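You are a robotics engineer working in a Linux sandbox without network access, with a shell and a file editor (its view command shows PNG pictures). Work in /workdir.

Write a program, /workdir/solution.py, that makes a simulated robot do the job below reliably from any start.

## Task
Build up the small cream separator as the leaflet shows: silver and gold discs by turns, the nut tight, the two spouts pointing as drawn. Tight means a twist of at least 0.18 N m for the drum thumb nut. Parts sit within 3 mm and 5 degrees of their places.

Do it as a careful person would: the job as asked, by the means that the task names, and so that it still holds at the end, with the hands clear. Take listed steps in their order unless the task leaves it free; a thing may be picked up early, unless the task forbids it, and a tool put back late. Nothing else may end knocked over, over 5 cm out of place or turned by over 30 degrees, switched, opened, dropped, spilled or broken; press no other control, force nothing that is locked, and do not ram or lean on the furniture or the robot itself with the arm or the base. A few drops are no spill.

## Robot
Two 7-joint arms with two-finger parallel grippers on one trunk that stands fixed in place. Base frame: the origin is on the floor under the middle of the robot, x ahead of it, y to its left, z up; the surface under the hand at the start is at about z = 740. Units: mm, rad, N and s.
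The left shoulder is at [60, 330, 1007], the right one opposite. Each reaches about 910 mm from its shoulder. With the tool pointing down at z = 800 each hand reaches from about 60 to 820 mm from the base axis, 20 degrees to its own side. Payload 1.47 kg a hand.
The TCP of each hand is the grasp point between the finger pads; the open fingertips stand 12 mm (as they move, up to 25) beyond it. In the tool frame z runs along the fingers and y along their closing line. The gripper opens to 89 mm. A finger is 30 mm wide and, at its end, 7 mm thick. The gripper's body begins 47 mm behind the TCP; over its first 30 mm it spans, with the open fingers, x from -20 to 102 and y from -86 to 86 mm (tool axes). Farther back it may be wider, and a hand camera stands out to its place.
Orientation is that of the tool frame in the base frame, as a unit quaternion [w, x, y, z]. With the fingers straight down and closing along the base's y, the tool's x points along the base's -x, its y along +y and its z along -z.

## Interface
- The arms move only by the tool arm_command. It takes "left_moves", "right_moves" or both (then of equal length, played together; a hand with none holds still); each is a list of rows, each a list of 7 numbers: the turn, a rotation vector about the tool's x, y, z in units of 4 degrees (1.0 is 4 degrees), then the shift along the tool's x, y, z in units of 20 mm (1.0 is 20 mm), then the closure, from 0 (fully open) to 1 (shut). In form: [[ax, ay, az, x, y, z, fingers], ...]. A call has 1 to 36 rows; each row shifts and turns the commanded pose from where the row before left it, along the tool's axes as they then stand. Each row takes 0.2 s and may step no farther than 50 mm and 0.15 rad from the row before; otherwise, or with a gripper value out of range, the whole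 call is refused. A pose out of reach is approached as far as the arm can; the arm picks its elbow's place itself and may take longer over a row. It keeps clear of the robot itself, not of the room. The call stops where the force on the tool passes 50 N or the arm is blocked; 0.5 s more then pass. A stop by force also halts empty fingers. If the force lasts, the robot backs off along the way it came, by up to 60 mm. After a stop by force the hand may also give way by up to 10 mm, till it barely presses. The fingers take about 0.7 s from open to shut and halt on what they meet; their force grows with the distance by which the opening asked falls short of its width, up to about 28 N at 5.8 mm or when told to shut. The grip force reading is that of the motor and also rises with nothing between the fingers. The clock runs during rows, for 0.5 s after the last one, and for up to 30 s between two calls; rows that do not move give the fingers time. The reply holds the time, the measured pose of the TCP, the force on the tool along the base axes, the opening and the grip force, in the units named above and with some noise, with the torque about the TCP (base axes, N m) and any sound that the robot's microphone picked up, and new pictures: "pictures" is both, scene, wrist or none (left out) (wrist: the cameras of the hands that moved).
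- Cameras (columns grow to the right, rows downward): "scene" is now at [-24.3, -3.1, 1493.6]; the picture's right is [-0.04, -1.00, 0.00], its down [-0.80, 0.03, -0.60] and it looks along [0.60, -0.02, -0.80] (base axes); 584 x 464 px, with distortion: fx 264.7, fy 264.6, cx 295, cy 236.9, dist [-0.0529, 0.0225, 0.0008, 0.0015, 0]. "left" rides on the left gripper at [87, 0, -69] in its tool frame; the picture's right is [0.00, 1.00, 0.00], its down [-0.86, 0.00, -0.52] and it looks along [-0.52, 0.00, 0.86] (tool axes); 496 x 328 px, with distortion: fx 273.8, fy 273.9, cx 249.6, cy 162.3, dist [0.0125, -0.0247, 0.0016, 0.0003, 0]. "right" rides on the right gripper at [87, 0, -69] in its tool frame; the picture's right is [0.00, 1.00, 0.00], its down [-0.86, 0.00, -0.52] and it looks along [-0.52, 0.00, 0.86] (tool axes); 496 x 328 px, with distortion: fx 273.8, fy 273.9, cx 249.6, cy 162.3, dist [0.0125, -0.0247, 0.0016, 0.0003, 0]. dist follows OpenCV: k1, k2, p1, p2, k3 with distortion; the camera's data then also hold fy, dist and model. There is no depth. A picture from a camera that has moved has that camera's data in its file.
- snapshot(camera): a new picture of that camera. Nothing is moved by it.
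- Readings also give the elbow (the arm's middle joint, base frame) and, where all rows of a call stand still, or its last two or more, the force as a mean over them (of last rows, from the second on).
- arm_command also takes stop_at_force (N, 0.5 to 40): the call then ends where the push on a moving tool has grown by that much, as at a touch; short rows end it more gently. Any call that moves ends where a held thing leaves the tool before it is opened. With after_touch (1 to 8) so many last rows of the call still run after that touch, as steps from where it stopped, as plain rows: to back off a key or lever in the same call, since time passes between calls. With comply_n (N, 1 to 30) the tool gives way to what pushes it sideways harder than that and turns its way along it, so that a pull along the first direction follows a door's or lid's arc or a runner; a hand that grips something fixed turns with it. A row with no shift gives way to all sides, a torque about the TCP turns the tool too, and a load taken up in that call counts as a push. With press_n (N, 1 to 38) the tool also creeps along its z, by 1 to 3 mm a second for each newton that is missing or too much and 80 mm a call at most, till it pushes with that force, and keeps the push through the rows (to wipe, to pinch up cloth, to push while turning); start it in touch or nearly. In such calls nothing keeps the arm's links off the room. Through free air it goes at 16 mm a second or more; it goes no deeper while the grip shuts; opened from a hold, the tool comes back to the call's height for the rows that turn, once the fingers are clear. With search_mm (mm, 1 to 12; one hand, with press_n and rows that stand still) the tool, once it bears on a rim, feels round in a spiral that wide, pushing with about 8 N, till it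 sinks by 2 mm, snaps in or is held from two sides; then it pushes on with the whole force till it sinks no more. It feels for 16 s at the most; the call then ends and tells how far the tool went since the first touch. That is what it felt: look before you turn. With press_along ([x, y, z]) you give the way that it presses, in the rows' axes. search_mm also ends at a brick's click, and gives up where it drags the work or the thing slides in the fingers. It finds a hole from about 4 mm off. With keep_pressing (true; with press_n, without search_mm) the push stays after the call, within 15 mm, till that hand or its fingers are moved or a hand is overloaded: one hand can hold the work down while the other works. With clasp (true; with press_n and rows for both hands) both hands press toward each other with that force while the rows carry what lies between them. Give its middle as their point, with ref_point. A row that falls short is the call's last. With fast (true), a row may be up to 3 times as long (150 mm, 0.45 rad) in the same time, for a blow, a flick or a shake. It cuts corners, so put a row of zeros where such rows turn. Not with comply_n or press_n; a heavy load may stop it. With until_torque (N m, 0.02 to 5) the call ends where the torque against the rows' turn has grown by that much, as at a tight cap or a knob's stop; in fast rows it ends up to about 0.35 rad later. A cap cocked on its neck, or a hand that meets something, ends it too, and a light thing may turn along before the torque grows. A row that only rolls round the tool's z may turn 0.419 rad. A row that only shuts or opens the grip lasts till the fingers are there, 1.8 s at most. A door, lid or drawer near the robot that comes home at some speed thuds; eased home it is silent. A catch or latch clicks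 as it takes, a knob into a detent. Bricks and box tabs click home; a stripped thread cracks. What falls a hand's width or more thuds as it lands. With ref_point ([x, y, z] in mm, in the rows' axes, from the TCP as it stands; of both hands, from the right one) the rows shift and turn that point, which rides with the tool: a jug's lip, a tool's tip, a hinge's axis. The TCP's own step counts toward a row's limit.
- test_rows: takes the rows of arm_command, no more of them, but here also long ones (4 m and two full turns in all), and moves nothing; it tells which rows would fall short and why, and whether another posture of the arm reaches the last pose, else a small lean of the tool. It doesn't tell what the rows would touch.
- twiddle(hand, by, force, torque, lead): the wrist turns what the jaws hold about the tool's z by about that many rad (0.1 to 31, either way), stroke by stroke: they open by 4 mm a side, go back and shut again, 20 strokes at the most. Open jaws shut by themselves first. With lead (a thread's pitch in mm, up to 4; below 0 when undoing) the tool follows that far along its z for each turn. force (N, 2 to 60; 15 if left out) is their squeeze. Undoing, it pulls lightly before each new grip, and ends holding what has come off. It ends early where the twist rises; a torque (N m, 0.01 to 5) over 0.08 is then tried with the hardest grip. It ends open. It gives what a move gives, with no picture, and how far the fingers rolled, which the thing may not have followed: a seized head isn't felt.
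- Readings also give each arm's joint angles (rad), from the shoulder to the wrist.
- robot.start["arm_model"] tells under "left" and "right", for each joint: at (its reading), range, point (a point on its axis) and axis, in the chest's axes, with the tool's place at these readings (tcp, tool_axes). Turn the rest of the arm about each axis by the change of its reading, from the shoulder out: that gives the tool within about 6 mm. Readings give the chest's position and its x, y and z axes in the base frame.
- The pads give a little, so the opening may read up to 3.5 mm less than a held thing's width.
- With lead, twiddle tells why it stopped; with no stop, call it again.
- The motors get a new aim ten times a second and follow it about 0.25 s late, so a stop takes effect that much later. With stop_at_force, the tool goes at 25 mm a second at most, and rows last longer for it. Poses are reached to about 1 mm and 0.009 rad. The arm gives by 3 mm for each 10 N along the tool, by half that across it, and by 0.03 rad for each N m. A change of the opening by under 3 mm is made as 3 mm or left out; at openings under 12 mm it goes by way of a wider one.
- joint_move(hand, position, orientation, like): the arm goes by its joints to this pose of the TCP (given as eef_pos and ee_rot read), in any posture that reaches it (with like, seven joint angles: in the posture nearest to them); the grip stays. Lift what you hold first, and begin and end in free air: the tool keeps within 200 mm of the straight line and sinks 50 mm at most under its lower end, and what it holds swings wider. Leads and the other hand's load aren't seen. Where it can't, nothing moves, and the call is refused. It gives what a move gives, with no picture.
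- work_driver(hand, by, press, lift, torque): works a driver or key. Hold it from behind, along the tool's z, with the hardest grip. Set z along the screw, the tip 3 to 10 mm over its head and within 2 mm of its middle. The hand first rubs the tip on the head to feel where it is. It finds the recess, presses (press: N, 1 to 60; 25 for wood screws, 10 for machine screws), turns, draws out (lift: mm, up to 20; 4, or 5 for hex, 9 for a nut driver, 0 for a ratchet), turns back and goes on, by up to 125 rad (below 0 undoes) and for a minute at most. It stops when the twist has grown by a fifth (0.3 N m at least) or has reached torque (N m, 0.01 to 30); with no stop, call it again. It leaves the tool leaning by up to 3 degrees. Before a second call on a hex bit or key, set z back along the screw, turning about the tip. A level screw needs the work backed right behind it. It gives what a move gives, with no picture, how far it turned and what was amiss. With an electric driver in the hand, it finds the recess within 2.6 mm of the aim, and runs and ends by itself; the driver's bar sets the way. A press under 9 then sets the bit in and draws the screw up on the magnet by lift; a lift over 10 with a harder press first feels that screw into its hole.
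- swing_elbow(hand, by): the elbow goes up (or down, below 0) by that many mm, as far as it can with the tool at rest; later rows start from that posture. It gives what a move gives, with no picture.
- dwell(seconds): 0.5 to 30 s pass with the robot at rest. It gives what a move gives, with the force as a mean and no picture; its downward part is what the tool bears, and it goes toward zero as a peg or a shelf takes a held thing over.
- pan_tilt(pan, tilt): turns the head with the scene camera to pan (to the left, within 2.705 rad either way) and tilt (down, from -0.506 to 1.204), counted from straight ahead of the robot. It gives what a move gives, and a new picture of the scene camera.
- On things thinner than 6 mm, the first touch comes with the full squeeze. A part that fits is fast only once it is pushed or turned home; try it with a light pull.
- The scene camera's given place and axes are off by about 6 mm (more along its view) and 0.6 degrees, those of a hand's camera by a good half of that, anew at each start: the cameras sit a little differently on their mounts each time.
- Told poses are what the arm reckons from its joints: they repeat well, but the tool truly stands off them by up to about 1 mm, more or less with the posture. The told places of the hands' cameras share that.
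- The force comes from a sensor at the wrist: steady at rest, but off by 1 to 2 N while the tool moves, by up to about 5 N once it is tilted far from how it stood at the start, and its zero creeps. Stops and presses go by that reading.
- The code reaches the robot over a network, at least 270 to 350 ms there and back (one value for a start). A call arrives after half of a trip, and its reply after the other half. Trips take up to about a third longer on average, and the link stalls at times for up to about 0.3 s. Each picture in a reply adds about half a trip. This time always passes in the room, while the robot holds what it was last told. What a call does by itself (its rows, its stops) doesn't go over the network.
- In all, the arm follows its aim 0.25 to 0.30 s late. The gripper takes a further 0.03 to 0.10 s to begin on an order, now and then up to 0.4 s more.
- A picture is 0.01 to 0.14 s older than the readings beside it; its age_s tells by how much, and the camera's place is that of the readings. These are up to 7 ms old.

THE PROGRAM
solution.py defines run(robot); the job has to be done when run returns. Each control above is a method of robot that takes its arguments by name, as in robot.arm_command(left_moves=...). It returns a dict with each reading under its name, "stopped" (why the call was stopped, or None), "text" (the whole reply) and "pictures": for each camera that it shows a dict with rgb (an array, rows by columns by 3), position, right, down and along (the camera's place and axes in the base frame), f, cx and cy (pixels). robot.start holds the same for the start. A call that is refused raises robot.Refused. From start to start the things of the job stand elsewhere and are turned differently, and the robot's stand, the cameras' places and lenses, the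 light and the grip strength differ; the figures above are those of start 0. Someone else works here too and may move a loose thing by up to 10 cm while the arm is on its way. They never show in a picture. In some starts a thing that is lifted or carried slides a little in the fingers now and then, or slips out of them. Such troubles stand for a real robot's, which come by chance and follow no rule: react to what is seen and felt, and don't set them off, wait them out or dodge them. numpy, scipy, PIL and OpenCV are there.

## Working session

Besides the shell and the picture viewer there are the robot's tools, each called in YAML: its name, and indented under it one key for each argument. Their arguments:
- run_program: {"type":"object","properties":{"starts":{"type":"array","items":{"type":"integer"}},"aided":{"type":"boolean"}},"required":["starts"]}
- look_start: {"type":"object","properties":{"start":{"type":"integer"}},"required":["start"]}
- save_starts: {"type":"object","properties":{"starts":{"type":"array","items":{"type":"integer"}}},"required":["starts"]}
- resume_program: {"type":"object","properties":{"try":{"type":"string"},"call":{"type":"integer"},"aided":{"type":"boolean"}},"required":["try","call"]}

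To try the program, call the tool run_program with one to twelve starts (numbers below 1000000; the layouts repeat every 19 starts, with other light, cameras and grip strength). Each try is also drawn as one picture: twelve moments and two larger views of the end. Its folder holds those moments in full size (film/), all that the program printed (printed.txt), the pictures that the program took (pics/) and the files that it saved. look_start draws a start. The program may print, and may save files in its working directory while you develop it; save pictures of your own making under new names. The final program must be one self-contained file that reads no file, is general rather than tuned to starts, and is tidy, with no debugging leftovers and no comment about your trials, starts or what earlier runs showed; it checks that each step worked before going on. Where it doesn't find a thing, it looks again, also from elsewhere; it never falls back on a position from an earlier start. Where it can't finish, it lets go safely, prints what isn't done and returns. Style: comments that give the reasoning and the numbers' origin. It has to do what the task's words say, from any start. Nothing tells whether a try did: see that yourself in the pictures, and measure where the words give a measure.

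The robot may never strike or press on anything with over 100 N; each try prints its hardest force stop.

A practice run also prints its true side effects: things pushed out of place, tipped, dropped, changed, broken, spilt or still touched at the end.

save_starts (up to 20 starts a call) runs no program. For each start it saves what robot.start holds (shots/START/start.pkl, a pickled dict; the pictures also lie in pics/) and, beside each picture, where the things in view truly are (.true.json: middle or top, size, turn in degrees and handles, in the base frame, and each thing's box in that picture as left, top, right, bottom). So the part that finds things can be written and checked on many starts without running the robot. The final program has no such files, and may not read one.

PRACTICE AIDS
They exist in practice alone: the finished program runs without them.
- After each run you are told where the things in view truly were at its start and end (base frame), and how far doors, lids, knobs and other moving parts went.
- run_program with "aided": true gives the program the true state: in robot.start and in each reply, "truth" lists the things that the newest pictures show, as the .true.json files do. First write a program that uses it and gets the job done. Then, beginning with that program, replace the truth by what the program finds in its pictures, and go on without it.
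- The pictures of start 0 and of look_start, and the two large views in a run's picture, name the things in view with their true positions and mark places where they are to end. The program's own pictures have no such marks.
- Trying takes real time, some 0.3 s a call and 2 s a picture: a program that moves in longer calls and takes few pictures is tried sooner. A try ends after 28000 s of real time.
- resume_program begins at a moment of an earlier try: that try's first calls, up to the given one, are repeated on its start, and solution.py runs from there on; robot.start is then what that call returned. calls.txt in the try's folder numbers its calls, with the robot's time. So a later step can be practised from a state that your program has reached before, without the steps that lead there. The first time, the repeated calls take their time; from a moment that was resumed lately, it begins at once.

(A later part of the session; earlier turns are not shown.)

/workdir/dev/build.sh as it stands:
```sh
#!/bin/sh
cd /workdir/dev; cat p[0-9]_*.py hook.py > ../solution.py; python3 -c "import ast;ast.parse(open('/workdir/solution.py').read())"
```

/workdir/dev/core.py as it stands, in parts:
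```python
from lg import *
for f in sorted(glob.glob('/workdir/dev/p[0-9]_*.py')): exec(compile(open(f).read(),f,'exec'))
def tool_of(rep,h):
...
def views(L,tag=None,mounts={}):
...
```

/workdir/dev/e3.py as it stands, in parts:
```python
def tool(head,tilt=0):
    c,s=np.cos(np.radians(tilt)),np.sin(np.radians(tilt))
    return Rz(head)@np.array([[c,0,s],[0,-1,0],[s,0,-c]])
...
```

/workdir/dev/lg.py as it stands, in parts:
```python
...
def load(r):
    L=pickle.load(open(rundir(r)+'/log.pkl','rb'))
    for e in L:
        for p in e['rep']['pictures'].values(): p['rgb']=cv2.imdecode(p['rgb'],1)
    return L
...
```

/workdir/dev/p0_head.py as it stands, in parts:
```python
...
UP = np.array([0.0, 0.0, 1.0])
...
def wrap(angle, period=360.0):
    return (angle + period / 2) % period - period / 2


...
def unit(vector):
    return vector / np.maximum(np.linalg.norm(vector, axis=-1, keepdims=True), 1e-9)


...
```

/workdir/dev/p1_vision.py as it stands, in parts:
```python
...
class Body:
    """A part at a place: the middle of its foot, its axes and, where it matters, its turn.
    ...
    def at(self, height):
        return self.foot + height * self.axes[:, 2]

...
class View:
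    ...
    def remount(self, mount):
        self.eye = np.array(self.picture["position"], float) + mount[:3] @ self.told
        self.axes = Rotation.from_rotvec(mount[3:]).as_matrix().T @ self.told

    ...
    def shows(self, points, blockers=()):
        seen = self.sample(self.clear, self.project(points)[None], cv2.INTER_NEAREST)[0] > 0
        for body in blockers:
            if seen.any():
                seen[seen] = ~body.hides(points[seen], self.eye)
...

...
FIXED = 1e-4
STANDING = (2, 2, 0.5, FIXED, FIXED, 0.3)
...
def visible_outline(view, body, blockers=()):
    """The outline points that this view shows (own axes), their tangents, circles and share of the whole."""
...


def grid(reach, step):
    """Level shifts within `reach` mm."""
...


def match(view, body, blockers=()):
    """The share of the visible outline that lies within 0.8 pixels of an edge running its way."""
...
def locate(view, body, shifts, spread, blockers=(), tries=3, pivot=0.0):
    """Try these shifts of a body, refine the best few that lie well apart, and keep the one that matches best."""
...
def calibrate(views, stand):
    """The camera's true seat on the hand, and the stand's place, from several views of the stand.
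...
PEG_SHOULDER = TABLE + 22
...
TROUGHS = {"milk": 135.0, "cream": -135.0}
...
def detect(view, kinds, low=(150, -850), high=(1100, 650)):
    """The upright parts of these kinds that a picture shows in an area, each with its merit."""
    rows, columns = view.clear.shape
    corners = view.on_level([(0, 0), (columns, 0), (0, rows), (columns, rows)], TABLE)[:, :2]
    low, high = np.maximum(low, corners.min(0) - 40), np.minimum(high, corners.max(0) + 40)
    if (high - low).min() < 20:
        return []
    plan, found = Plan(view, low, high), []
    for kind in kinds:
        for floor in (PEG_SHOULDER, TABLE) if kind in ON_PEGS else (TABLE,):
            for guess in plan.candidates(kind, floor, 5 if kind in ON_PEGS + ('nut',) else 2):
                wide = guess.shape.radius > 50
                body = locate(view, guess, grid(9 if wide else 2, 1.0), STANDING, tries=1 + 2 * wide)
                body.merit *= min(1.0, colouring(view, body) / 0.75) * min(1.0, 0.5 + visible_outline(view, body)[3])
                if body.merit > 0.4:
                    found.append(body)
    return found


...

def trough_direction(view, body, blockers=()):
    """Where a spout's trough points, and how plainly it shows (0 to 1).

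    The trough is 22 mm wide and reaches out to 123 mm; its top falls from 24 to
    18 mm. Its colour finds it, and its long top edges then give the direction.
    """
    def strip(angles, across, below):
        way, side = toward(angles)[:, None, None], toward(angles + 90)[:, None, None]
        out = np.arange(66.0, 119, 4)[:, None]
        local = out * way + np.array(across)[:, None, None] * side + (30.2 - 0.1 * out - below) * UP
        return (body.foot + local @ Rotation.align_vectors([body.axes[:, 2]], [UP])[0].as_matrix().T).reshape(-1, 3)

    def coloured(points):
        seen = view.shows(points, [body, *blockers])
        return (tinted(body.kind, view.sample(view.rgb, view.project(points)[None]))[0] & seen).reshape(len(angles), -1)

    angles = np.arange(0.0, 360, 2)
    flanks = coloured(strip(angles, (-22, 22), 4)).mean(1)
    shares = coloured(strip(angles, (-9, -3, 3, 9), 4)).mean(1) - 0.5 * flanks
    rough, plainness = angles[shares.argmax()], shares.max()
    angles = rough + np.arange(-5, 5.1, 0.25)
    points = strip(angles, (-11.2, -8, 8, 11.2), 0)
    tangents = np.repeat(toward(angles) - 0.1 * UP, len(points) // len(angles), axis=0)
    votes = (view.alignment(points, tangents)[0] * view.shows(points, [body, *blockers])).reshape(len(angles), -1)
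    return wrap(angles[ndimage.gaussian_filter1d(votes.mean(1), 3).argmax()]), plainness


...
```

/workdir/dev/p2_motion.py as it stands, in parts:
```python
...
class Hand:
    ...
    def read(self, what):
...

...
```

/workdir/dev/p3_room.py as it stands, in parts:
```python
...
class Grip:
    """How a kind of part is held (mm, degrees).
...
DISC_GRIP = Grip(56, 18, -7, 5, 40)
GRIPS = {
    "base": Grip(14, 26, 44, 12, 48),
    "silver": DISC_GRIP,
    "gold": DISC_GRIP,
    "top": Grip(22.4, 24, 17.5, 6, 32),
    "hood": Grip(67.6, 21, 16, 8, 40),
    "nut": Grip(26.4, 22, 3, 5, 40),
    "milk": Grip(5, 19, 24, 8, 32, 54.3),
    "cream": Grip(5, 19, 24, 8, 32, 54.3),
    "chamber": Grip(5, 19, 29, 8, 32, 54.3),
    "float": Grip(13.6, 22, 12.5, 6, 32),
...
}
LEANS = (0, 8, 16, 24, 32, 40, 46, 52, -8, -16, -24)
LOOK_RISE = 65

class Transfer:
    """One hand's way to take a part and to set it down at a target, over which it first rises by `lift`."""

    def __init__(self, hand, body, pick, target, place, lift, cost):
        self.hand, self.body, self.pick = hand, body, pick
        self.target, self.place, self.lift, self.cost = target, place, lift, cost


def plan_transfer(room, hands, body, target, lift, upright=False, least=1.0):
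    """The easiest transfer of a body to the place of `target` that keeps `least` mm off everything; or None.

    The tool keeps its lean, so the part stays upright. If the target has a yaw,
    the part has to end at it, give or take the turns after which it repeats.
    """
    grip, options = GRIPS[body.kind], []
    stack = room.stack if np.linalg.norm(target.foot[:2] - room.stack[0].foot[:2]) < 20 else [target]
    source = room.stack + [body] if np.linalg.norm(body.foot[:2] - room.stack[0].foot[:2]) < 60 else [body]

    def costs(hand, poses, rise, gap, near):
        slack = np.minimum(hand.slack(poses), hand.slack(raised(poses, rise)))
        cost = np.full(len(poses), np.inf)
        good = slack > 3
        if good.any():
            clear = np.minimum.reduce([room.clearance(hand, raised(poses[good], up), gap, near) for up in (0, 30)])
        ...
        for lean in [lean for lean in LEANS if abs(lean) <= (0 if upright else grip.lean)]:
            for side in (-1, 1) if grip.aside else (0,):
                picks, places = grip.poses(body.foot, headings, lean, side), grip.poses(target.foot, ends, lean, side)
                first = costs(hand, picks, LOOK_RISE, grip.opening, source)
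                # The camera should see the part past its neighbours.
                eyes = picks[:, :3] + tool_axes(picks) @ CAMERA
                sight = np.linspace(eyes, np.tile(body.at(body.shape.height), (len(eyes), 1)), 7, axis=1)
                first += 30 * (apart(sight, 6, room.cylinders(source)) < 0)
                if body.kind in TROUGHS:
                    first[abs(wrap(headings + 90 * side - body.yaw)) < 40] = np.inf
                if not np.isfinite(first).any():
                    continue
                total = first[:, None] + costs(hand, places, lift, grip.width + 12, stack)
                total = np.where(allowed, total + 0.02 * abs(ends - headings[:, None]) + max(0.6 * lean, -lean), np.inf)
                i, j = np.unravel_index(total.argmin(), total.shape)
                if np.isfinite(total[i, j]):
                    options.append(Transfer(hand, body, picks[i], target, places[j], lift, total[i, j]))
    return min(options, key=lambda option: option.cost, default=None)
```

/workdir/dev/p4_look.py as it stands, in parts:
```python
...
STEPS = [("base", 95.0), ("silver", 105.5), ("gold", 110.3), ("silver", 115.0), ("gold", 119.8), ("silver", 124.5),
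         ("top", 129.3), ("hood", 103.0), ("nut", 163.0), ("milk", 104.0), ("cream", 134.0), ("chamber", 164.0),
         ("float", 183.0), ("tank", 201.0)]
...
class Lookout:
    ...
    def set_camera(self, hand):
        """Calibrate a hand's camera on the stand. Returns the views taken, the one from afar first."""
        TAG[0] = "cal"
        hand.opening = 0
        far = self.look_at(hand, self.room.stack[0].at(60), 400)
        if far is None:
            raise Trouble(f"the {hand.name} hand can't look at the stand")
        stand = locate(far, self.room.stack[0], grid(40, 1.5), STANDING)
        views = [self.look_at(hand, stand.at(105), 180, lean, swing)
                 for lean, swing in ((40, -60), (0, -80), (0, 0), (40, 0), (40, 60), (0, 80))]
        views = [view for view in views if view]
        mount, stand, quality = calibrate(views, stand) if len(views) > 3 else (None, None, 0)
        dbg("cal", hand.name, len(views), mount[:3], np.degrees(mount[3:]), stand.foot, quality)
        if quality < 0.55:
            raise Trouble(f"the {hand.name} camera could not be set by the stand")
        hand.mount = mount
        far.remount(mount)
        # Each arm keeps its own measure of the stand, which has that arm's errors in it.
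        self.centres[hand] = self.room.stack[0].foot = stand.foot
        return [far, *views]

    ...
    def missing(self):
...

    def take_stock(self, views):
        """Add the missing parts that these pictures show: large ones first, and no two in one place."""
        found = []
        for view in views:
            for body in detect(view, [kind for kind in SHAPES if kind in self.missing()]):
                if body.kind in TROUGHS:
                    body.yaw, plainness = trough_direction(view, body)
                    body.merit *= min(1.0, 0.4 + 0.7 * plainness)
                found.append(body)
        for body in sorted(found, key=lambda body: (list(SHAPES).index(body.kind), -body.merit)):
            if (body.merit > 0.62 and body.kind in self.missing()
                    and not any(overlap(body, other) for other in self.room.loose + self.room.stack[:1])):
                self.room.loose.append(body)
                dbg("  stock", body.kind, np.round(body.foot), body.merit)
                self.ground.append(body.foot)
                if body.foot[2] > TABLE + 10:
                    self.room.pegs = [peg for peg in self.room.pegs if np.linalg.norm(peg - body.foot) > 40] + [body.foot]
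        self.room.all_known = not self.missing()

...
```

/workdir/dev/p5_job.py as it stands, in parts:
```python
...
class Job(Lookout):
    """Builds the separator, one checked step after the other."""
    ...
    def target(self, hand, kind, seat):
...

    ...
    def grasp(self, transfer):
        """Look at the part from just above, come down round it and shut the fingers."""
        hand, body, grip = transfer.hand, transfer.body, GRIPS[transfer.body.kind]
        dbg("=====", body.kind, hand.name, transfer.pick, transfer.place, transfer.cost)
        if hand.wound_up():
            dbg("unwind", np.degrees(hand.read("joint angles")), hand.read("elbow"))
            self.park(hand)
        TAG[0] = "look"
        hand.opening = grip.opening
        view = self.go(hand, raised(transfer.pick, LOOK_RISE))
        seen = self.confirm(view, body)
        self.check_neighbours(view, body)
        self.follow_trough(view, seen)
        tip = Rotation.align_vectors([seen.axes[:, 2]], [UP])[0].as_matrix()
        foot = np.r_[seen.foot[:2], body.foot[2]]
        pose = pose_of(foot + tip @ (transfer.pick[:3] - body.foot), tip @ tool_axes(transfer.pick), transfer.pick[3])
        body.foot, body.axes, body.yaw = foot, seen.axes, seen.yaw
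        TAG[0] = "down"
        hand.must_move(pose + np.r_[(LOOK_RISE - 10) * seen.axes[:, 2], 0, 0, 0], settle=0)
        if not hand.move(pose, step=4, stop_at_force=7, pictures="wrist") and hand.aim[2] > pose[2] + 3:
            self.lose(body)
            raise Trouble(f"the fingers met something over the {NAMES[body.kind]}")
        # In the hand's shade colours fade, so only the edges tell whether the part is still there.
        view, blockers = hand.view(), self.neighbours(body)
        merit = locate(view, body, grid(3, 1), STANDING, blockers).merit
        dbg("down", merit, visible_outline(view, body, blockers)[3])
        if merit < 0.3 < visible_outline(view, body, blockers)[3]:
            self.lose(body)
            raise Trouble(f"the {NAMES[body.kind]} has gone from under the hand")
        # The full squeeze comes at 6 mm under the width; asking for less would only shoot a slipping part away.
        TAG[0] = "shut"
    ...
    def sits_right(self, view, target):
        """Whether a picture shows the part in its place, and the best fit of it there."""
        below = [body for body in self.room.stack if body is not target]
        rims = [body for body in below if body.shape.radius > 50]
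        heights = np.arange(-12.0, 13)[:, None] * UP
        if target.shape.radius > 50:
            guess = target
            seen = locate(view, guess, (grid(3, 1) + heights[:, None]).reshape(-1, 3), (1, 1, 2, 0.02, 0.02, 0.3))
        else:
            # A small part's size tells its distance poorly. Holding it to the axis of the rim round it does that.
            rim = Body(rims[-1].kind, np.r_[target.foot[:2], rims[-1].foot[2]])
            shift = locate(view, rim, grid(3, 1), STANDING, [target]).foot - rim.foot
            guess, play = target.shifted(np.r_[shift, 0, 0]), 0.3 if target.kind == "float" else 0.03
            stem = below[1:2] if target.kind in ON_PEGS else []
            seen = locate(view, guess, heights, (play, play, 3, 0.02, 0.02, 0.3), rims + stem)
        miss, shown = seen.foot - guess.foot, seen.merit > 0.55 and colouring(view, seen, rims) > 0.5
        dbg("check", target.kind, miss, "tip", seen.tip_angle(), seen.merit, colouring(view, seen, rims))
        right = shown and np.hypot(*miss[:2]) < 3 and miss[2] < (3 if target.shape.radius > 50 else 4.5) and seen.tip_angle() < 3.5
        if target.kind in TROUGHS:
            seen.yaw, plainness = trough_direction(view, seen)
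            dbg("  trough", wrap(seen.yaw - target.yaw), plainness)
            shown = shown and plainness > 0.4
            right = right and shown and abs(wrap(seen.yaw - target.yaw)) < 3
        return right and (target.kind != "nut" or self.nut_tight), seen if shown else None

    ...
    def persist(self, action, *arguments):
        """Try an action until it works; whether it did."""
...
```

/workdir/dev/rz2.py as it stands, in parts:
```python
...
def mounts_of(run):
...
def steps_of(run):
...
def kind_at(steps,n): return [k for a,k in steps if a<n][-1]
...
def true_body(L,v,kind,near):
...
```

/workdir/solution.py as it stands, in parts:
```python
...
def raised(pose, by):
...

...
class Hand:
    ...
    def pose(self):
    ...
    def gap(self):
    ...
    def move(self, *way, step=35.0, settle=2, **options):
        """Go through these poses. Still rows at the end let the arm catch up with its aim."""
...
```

View /workdir/tmp/a.png

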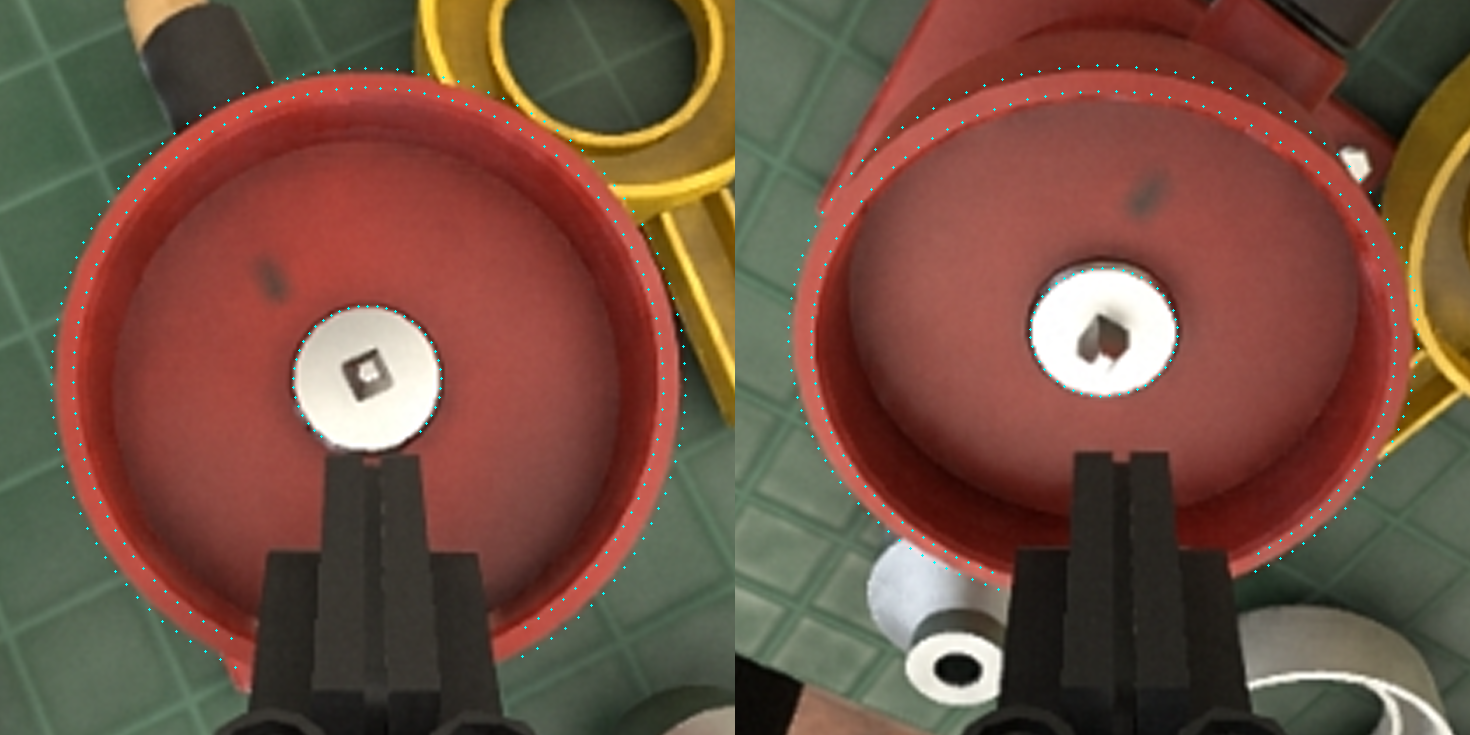

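```bash
cd /workdir/dev; cat > c2.py <<'E'
from rz2 import *
L=load('12:0')
V=[v for v in views(L,'cal') if v.cam=='right']
print([v.n for v in V])
far=V[0]; st=locate(far,Body('stand',[550,0,740]),grid(40,1.5),STANDING); print(st.foot)
V=V[1:]
for view in V:
    depths = np.arange(-12, 12.1, 2)[:, None, None] * unit(st.at(105) - view.eye)
    g=locate(view, st, (grid(14, 1.2) + depths).reshape(-1, 3), (2, 2, 2, FIXED, FIXED, FIXED)); print(g.foot,g.merit,(g.foot-[550,0,740])@view.axes.T)
_s=solve
def solve(m,v,sp,sc):
    r=_s(m,v,sp,sc)
    if len(v)>10: print(sc,r[:3],np.degrees(r[3:6]),r[6:9],r[9:].reshape(-1,3)[:,2],np.abs(m(r)).mean())
    return r
import core; core.solve=solve
calibrate.__globals__['solve']=solve
print(calibrate(V,st))
E
python3 c2.py
```

```text
[4, 5, 6, 7, 8, 9, 10]
[551.66  -0.62 739.68]
[551.47  -2.05 734.11] 0.9768108699790596 [ 1.17 -1.26  6.17]
[547.77   0.17 733.56] 0.8838529597640615 [ 1.48 -1.87  6.39]
[549.65  -1.33 733.83] 0.9500319844249757 [ 0.9  -2.32  5.81]
[552.6   -0.55 734.19] 0.9902912621359223 [ 1.19 -1.51  6.1 ]
[550.93   3.16 734.04] 0.945183766863172 [ 1.1  -2.14  6.37]
[551.66  -0.09 733.94] 0.936567932137394 [ 1.49 -2.5   5.57]
5.0 [-1.67  1.72 -5.27] [-0.02  0.05 -0.03] [-1.93  1.04 -0.49] [-0.1  -0.12  0.13 -0.01 -0.11  0.17] 0.21251864361572068
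1.0 [-1.61  1.76 -5.28] [-0.01  0.04 -0.04] [-1.93  1.04 -0.49] [-0.08 -0.1   0.1  -0.01 -0.11  0.16] 0.21259242510891038
0.4 [-1.53  1.83 -5.29] [ 0.01  0.01 -0.04] [-1.92  1.04 -0.51] [-0.08 -0.1   0.08  0.   -0.1   0.15] 0.21139063091342944
0.4 [-1.51  1.83 -5.29] [ 0.01  0.01 -0.04] [-1.93  1.04 -0.51] [-0.08 -0.1   0.08  0.   -0.1   0.15] 0.21080807177377958
(array([-1.51,  1.83, -5.29,  0.  ,  0.  , -0.  ]), <core.Body object at 0x7fd208d85950>, 0.8833944245488379)
```

```bash
cd /workdir/dev; cat > c3.py <<'E'
from rz2 import *
L=load('12:0'); M=mounts_of('12:0'); print(M)
v=[v for v in views(L,'cal') if v.n==5][0]
for m in (np.zeros(6),M['right']):
    v.remount(m); print(v.eye)
    for z in (732,734,736,738,740):
        f=locate(v,Body('stand',[550,0,z]),grid(4,1),(2,2,2,FIXED,FIXED,FIXED)); print(z,f.foot,f.merit,f.swell)
E
python3 c3.py; grep -n "^FIXED\|^STANDING" p1_vision.py; grep "cal " ../runs/012_start0/dbg.txt
```

```text
{'right': array([-1.5 ,  1.8 , -4.58,  0.  ,  0.  , -0.  ]), 'left': array([ 1.44, -3.6 , -2.08, -0.  , -0.  , -0.  ])}
[ 527.7   11.9 1019.8]
732 [551.77  -2.21 732.  ] 0.9870232882797132 -4.5186787699062394e-08
734 [551.77  -2.21 732.02] 0.9837553144235041 -6.099678624727624e-08
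736 [550.75  -2.82 734.75] 0.5959174122723523 4.8472671895113774e-09
738 [549.52  -3.32 738.02] 0.5309600862998921 4.959851675864126e-09
740 [552.34  -0.08 738.49] 0.49515793372365124 -1.7545874423439023e-08
[ 526.11   14.36 1024.03]
732 [549.6   -1.89 730.27] 0.6386178222520189 -2.2585893313817545e-08
734 [550.19   0.25 736.21] 0.9870232882797132 -2.6874857850812807e-08
736 [550.18   0.25 736.23] 0.9837553144235041 -4.2434401675367864e-08
738 [550.18   0.25 736.26] 0.9837553144235041 -5.840981818676104e-08
740 [549.25  -0.53 739.26] 0.613859540579986 -3.1036585057121647e-09
243:FIXED = 1e-4
244:STANDING = (2, 2, 0.5, FIXED, FIXED, 0.3)
[10] cal right 6 [-1.5   1.8  -4.58] [ 0.    0.   -0.04] [549.74   0.42 739.13] 0.76
[23] cal left 6 [ 1.44 -3.6  -2.08] [-0.18 -0.07 -0.04] [549.92   0.12 739.9 ] 0.94
```

```bash
cd /workdir/dev; cat > c4.py <<'E'
from rz2 import *
for run in sys.argv[1:]:
    L=load(run); M=mounts_of(run); c=np.r_[STAND[int(run.split(':')[1])%19],740]
    for cam in('right','left'):
        V=[v for v in views(L,'cal') if v.cam==cam and np.linalg.norm(v.eye-c-105*UP)<260]
        m,st,q=calibrate(V,Body('stand',c+[1.5,-1,0]))
        print(run,cam[0],len(V),m[:3],'was',M[cam][:3],st.foot-c,round(q,2),round(min(match(v,st) for v in V),2))
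E
(python3 c4.py 12:0 12:3 12:5 12:7 12:8 > ../tmp/d1.txt & python3 c4.py 12:10 12:11 12:12 12:13 12:14 > ../tmp/d2.txt; wait); cat ../tmp/d1.txt ../tmp/d2.txt
```

```text
12:0 r 6 [-1.52  1.76 -7.53] was [-1.5   1.8  -4.58] [-0.3   0.42 -0.75] 0.93 0.92
12:0 l 6 [ 1.46 -3.61 -2.79] was [ 1.44 -3.6  -2.08] [-0.07  0.12  0.02] 0.94 0.94
12:3 r 6 [-1.84  0.07  2.19] was [-1.85  0.06  1.72] [ 0.1  -1.29 -1.06] 0.89 0.9
12:3 l 6 [-0.28  3.08 -4.37] was [-0.26  3.02 -3.13] [ 0.85  0.67 -0.17] 0.93 0.93
12:5 r 6 [2.   1.52 1.09] was [2.   1.53 1.17] [-1.04 -0.02  0.02] 0.97 0.96
12:5 l 6 [-0.73  2.48  4.62] was [-0.75  2.46  3.02] [-0.01 -1.72  0.9 ] 0.95 0.94
12:7 r 6 [1.43 2.06 2.4 ] was [1.44 2.05 1.63] [ 0.7  -0.78 -0.86] 0.87 0.87
12:7 l 6 [-0.59 -0.21 -1.39] was [-0.6  -0.27 -1.46] [0.09 0.37 0.14] 0.91 0.91
12:8 r 6 [ 5.65 -2.12 -5.67] was [ 5.62 -1.93 -3.83] [ 0.15 -0.18 -0.57] 0.88 0.88
12:8 l 6 [ 4.8  -1.26  2.75] was [ 4.83 -1.38  1.94] [-0.43  0.37  0.43] 0.86 0.83
12:10 r 6 [ 1.54  3.68 -1.  ] was [ 1.55  3.69 -1.05] [ 0.43  0.27 -0.81] 0.83 0.82
12:10 l 6 [ 0.58 -4.24 -1.24] was [ 0.58 -4.32 -1.45] [-0.19 -0.49  0.09] 0.81 0.79
12:11 r 6 [ 0.97 -1.05  4.34] was [ 0.98 -1.03  2.94] [-0.39  0.43 -0.54] 0.91 0.91
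12:11 l 6 [ 1.17  1.21 10.68] was [ 1.17  1.2  11.21] [ 0.15 -0.23  0.1 ] 0.9 0.9
12:12 r 6 [-0.22 -1.29 -1.73] was [-0.23 -1.26 -1.25] [ 0.4  -0.38 -0.85] 0.9 0.88
12:12 l 6 [ 0.95  4.3  -8.35] was [ 0.92  4.29 -5.77] [ 1.28  0.94 -0.55] 0.88 0.85
12:13 r 6 [ 1.81  0.31 -4.89] was [ 1.8   0.36 -2.96] [ 0.53  0.57 -0.98] 0.98 0.98
12:13 l 6 [0.77 2.01 4.93] was [0.74 2.02 3.02] [ 0.66  2.05 -0.32] 0.94 0.35
12:14 r 6 [ 0.01 -1.84 -0.4 ] was [-0.   -1.84 -0.29] [-0.7   0.3  -0.67] 0.9 0.89
12:14 l 6 [ 3.3   0.22 -0.94] was [ 3.29  0.2  -0.67] [-0.97 -1.78 -0.03] 0.93 0.92
```

```bash
cd /workdir/dev; python3 - <<'E'
def sub(f,a,b):
    s=open(f).read(); assert s.count(a)==1,(f,a,s.count(a)); open(f,'w').write(s.replace(a,b))
sub('p4_look.py','''        stand = locate(far, self.room.stack[0], grid(40, 1.5), STANDING)
''','''        stand = Body("stand", locate(far, self.room.stack[0], grid(40, 1.5), STANDING).foot)
''')
sub('p1_vision.py','''                if body.merit > 0.4:
                    found.append(body)''','''                if body.merit > 0.4:
                    body.swell = 0.0
                    found.append(body)''')
sub('p1_vision.py','def trough_direction(view, body, blockers=()):','def trough_direction(view, body, blockers=(), W=0.5):')
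sub('p1_vision.py','- 0.5 * flanks','- W * flanks')
E
cat > t1.py <<'E'
from rz2 import *
R=[]
for run in sys.argv[1:]:
    L=load(run); M=mounts_of(run); S=steps_of(run)
    for v in views(L,None,M):
        if v.cam=='scene': continue
        tag=L[v.n-1]['tag']
        for k in TROUGHS:
            if tag in('survey','search') or (tag in('look','check','lift','hover','place') and kind_at(S,v.n)==k):
                try: b=true_body(L,v,k,v.tool[:3])
                except KeyError: continue
                if b is None or visible_outline(v,b)[3]<.5: continue
                f=locate(v,b,grid(3,1),(2,2,2,.02,.02,.3))
                if f.merit<.6: continue
                R.append((run,v.n,tag,k,*[x for W in(.5,.9) for y,p in [trough_direction(v,f,W=W)] for x in (wrap(y-b.yaw),p)]))
pickle.dump(R,open(f'/workdir/tmp/t1_{sys.argv[1]}.pkl','wb'))
E
(python3 t1.py 12:0 12:3 12:5 12:7 12:8 11:1 11:2 & python3 t1.py 12:10 12:11 12:12 12:13 12:14 11:6 11:9; wait); python3 - <<'E'
import pickle,numpy as np
R=pickle.load(open('/workdir/tmp/t1_12:0.pkl','rb'))+pickle.load(open('/workdir/tmp/t1_12:10.pkl','rb'))
for j,W in((4,.5),(6,.9)):
    e=np.array([r[j] for r in R]); p=np.array([r[j+1] for r in R])
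    for a,b in((-1,.2),(.2,.3),(.3,.4),(.4,.5),(.5,.6),(.6,.8),(.8,1.1)):
        m=(p>a)&(p<=b); print(W,a,b,m.sum(),'>2:',(abs(e[m])>2).sum(),'>4:',(abs(e[m])>4).sum(),'>15:',(abs(e[m])>15).sum())
for r in R:
    if abs(r[6])>2 and r[7]>.35: print(r[:4],np.round(r[4:],2))
E
```

```text
0.5 -1 0.2 48 >2: 37 >4: 37 >15: 28
0.5 0.2 0.3 28 >2: 11 >4: 10 >15: 8
0.5 0.3 0.4 21 >2: 13 >4: 12 >15: 8
0.5 0.4 0.5 10 >2: 3 >4: 3 >15: 3
0.5 0.5 0.6 9 >2: 3 >4: 3 >15: 2
0.5 0.6 0.8 27 >2: 0 >4: 0 >15: 0
0.5 0.8 1.1 121 >2: 1 >4: 0 >15: 0
0.9 -1 0.2 53 >2: 40 >4: 40 >15: 31
0.9 0.2 0.3 35 >2: 17 >4: 16 >15: 10
0.9 0.3 0.4 11 >2: 5 >4: 4 >15: 4
0.9 0.4 0.5 9 >2: 2 >4: 2 >15: 2
0.9 0.5 0.6 8 >2: 1 >4: 1 >15: 0
0.9 0.6 0.8 29 >2: 0 >4: 0 >15: 0
0.9 0.8 1.1 119 >2: 1 >4: 0 >15: 0
('12:8', 95, 'search', 'cream') [-7.5   0.54 -7.5   0.54]
('11:2', 172, 'lift', 'milk') [51.   0.5 51.   0.5]
('11:2', 174, 'place', 'milk') [91.    0.45 91.    0.45]
('12:10', 186, 'check', 'cream') [-129.      0.48 -129.      0.38]
('12:12', 196, 'hover', 'cream') [-150.75    0.54 -150.75    0.39]
('11:9', 14, 'survey', 'cream') [-2.75  1.   -2.75  1.  ]
```

```bash
cd /workdir/dev; python3 - <<'E'
def sub(f,a,b):
    s=open(f).read(); assert s.count(a)==1,(f,a,s.count(a)); open(f,'w').write(s.replace(a,b))
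sub('p1_vision.py','def trough_direction(view, body, blockers=(), W=0.5):','def trough_direction(view, body):')
sub('p1_vision.py','- W * flanks','- 0.8 * flanks')
sub('p1_vision.py','''        seen = view.shows(points, [body, *blockers])
        return (tinted''','''        seen = view.shows(points, [body])
        return (tinted''')
sub('p1_vision.py','view.shows(points, [body, *blockers])).reshape(len(angles), -1)\n    return wrap(angles[ndimage.gaussian_filter1d(votes.mean(1), 3).argmax()]), plainness','view.shows(points, [body])).reshape(len(angles), -1)\n    return wrap(angles[ndimage.gaussian_filter1d(votes.mean(1), 3).argmax()])')
sub('p1_vision.py','''    rough, plainness = angles[shares.argmax()], shares.max()
    angles = rough + np.arange''','''    if shares.max() < 0.6:
        return None
    angles = angles[shares.argmax()] + np.arange''')
sub('p1_vision.py','"""Where a spout\'s trough points, and how plainly it shows (0 to 1).','"""Where a spout\'s trough points, or None if not most of it shows.')
sub('p4_look.py','''                    body.yaw, plainness = trough_direction(view, body)
                    body.merit *= min(1.0, 0.4 + 0.7 * plainness)
                found.append(body)''','''                    body.yaw = trough_direction(view, body)
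                if body.kind not in TROUGHS or body.yaw is not None:
                    found.append(body)''')
sub('p5_job.py','''        if body.kind in TROUGHS:
            yaw, plainness = trough_direction(view, body)
            dbg("  trough", wrap(yaw - body.yaw), plainness)
            if plainness > 0.5:
                body.yaw = yaw
''','''        yaw = trough_direction(view, body) if body.kind in TROUGHS else None
        if yaw is not None: dbg("  trough", wrap(yaw - body.yaw))
        if yaw is not None and abs(wrap(yaw - body.yaw)) < 20:
            body.yaw = yaw
''')
sub('p5_job.py','''            seen.yaw, plainness = trough_direction(view, seen)
            dbg("  trough", wrap(seen.yaw - target.yaw), plainness)
            shown = shown and plainness > 0.4
''','''            seen.yaw = trough_direction(view, seen)
            dbg("  trough", seen.yaw)
            shown = shown and seen.yaw is not None
''')
sub('p3_room.py','''Grip(5, 19, 24, 8, 32, 54.3),
    "cream": Grip(5, 19, 24, 8, 32, 54.3),
    "chamber": Grip(5, 19, 29''','''Grip(5, 13, 24, 8, 32, 54.3),
    "cream": Grip(5, 13, 24, 8, 32, 54.3),
    "chamber": Grip(5, 13, 29''')
sub('p3_room.py','''LEANS = (''','''FLAT_GRIP = Grip(56, 8, 0, 0.8, 0)
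LEANS = (''')
sub('p3_room.py','''class Transfer:''','''def grip_for(body):
    return FLAT_GRIP if GRIPS[body.kind] is DISC_GRIP and body.foot[2] < PEG_SHOULDER - 4 else GRIPS[body.kind]


class Transfer:''')
sub('p3_room.py','grip, options = GRIPS[body.kind], []','grip, options = grip_for(body), []')
sub('p3_room.py','''    stack = room.stack if np''','''    stack = room.stack + [body] if np''')
sub('p5_job.py','transfer.hand, transfer.body, GRIPS[transfer.body.kind]','transfer.hand, transfer.body, grip_for(transfer.body)')
sub('p5_job.py','''        # In the hand's shade''','''        if grip is FLAT_GRIP:
            hand.move(raised(pose, -5), step=1, stop_at_force=2.5, pictures="wrist")
            dbg("touch", hand.aim[2] - pose[2], hand.pose()[2] - pose[2], hand.read("wrist_force"))
        # In the hand's shade''')
sub('p5_job.py','''        if not hand.move(pose, step=4, stop''','''        if not hand.move(raised(pose, 2 * (grip is FLAT_GRIP)), step=4, stop''')
E
cat > hook.py <<'E'


# ---- development wrapper ----
import pickle, traceback, time, random
LOG = []
TAG = [""]
DBG = open("dbg.txt", "w")
STATES = {}
JOB = []
INJECT = 0.0
STATE = None
#CONFIG
class Spy:
    def __init__(s, robot):
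        s._r = robot; s.start = robot.start; s.Refused = robot.Refused; s.n = 0; s.done = set()
        s.rnd = random.Random(str(robot.start["right_eef_pos"]) + str(INJECT))
    def __getattr__(s, name):
        def f(**k):
            slip = False
            if INJECT and name == "arm_command" and TAG[0] == "hover":
                key = [a for a in k if a.endswith("_moves")][0]; job = JOB[0]; hand = job.hands[key[0] == "r"]
                if hand.load and len(job.room.stack) not in s.done:
                    s.done.add(len(job.room.stack))
                    if s.rnd.random() < INJECT:
                        rows = [list(r) for r in k[key][:s.rnd.randint(2, min(len(k[key]), 16))]]
                        rows[-1][6] = max(0, 1 - (hand.gap() + 8) / 89); slip = True
                        k = {key: rows}; dbg("INJECT", hand.load.kind, len(rows))
            r = getattr(s._r, name)(**k); s.n += 1
            if slip:
                r = dict(r); r["stopped"] = "injected slip"; hand.opening = 89 * (1 - rows[-1][6])
            rec = {a: b for a, b in r.items() if a != "pictures"}
            rec["pictures"] = {c: {a: (cv2.imencode(".png", b)[1] if a == "rgb" else b) for a, b in p.items()} for c, p in (r.get("pictures") or {}).items()}
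            LOG.append(dict(n=s.n, call=name, args=k, rep=rec, tag=TAG[0]))
            if "out of reach" in r["text"]:
                dbg("  SHORT", [l[:230] for l in r["text"].split("\n") if "out of reach" in l])
            odd = [l for l in r["text"].split("\n") if not l.startswith(("left", "right", "chest", "head pan", "time_s", "fingers rolled", "strokes", "picture", "taken")) and "as much as was asked" not in l]
            if odd: dbg("  TEXT", name, [l[:200] for l in odd])
            return r
        return f
def dbg(*a):
    print(f"[{len(LOG)}]", *[np.round(v, 2) if isinstance(v, (np.ndarray, float, np.floating)) else v for v in a], file=DBG, flush=True)
np.set_printoptions(suppress=True, linewidth=200)
def _b(b): return (b.kind, b.foot.tolist(), np.array(b.axes).tolist(), None if b.yaw is None else float(b.yaw))
def dump(job):
    r = job.room; L = lambda v: [np.array(x).tolist() for x in v]
    return dict(mounts=L(h.mount for h in job.hands), centres=L(job.centres[h] for h in job.hands), stack=[_b(b) for b in r.stack], loose=[_b(b) for b in r.loose],
                pegs=L(r.pegs), leaflet=L(r.leaflet), ground=L(job.ground), hints=L(job.hints), known=r.all_known, tight=job.nut_tight,
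                bearer=job.bearer and job.bearer.name, start={k: job.link.robot.start[k] for k in ("chest position", "chest axes", "arm_model")},
                last={k: v for k, v in job.link.last.items() if k.startswith(("left_", "right_"))}, opening=[h.opening for h in job.hands])
def restore(robot, s):
    robot.start = {**s["last"], **robot.start, **s["start"]}
    job = Job(robot); r = job.room; A = lambda v: [np.array(x) for x in v]; B = lambda v: [Body(k, f, np.array(a), y) for k, f, a, y in v]
    for h, m, c, o in zip(job.hands, A(s["mounts"]), A(s["centres"]), s["opening"]): h.mount = m; job.centres[h] = c; h.opening = o
    r.stack, r.loose, r.pegs, r.leaflet, r.all_known = B(s["stack"]), B(s["loose"]), A(s["pegs"]), tuple(A(s["leaflet"])), s["known"]
    job.ground, job.hints, job.nut_tight = A(s["ground"]), A(s["hints"]), s["tight"]
    job.bearer = {h.name: h for h in job.hands}.get(s["bearer"])
    return job
_install, _init = Job.install, Job.__init__
def install(self, kind, seat):
    STATES[len(LOG)] = dump(self); _install(self, kind, seat)
def init(self, robot):
    _init(self, robot); JOB[:] = [self]
Job.install, Job.__init__ = install, init
_run = run
def _dev(robot):
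    if STATE: job = restore(robot, STATE)
    else:
        job = Job(robot); job.persist(job.find_stand); job.persist(job.survey)
    for kind, seat in STEPS[len(job.room.stack) - 1:][:COUNT]:
        if not job.persist(job.install, kind, seat):
            dbg("GAVE UP", kind); print("gave up", kind)
            if kind not in ("silver", "gold", "top", "nut", "float"): break
            job.room.stack.append(job.target(None, kind, seat))
            while True:
                try: job.missing(); break
                except ValueError: job.room.loose.remove([b for b in job.room.loose if b.kind == kind][-1])
def run(robot):
    global print
    try:
        if INJECT:
            import builtins
            print = lambda *a, **k: builtins.print(*a, **k) if k or not a[0].startswith("Trouble") else None
        (_dev if INJECT or STATE else _run)(Spy(robot))
    except Exception:
        dbg(traceback.format_exc()); print(traceback.format_exc()[-200:])
    finally:
        pickle.dump(LOG, open("log.pkl", "wb")); pickle.dump(STATES, open("states.pkl", "wb"))
        print("calls", len(LOG), "cpu", round(time.process_time(), 1))
E
cat > build.py <<'E'
# build.py [inject=P] [state=RUN:start:call] [count=N] [tries=N]
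import sys,glob,ast,pickle
o=dict(a.split('=') for a in sys.argv[1:])
src=''.join(open(f).read() for f in sorted(glob.glob('/workdir/dev/p[0-9]_*.py')))
cfg=f"INJECT = {o.get('inject',0)}\nCOUNT = {o.get('count',20)}\nTRIES = {o.get('tries','TRIES')}\n"
if 'state' in o:
    import numpy as np
    r,s,c=o['state'].split(':'); d=glob.glob(f'/workdir/runs/{int(r):03d}_start{s}*')[0]
    S=pickle.load(open(d+'/states.pkl','rb'))
    def plain(v): return {k:plain(x) for k,x in v.items()} if isinstance(v,dict) else [plain(x) for x in v] if isinstance(v,(list,tuple)) else v.tolist() if hasattr(v,'tolist') else v
    if int(c) not in S: print('calls with state',list(S)); sys.exit(1)
    cfg+=f"STATE = {plain(S[int(c)])!r}\n"
src+=open('/workdir/dev/hook.py').read().replace('#CONFIG\n',cfg)
ast.parse(src); open('/workdir/solution.py','w').write(src)
E
printf '#!/bin/sh\ncd /workdir/dev; python3 build.py "$@"\n' > build.sh; ./build.sh inject=0.6 tries=3
```

```text
(no output)
```

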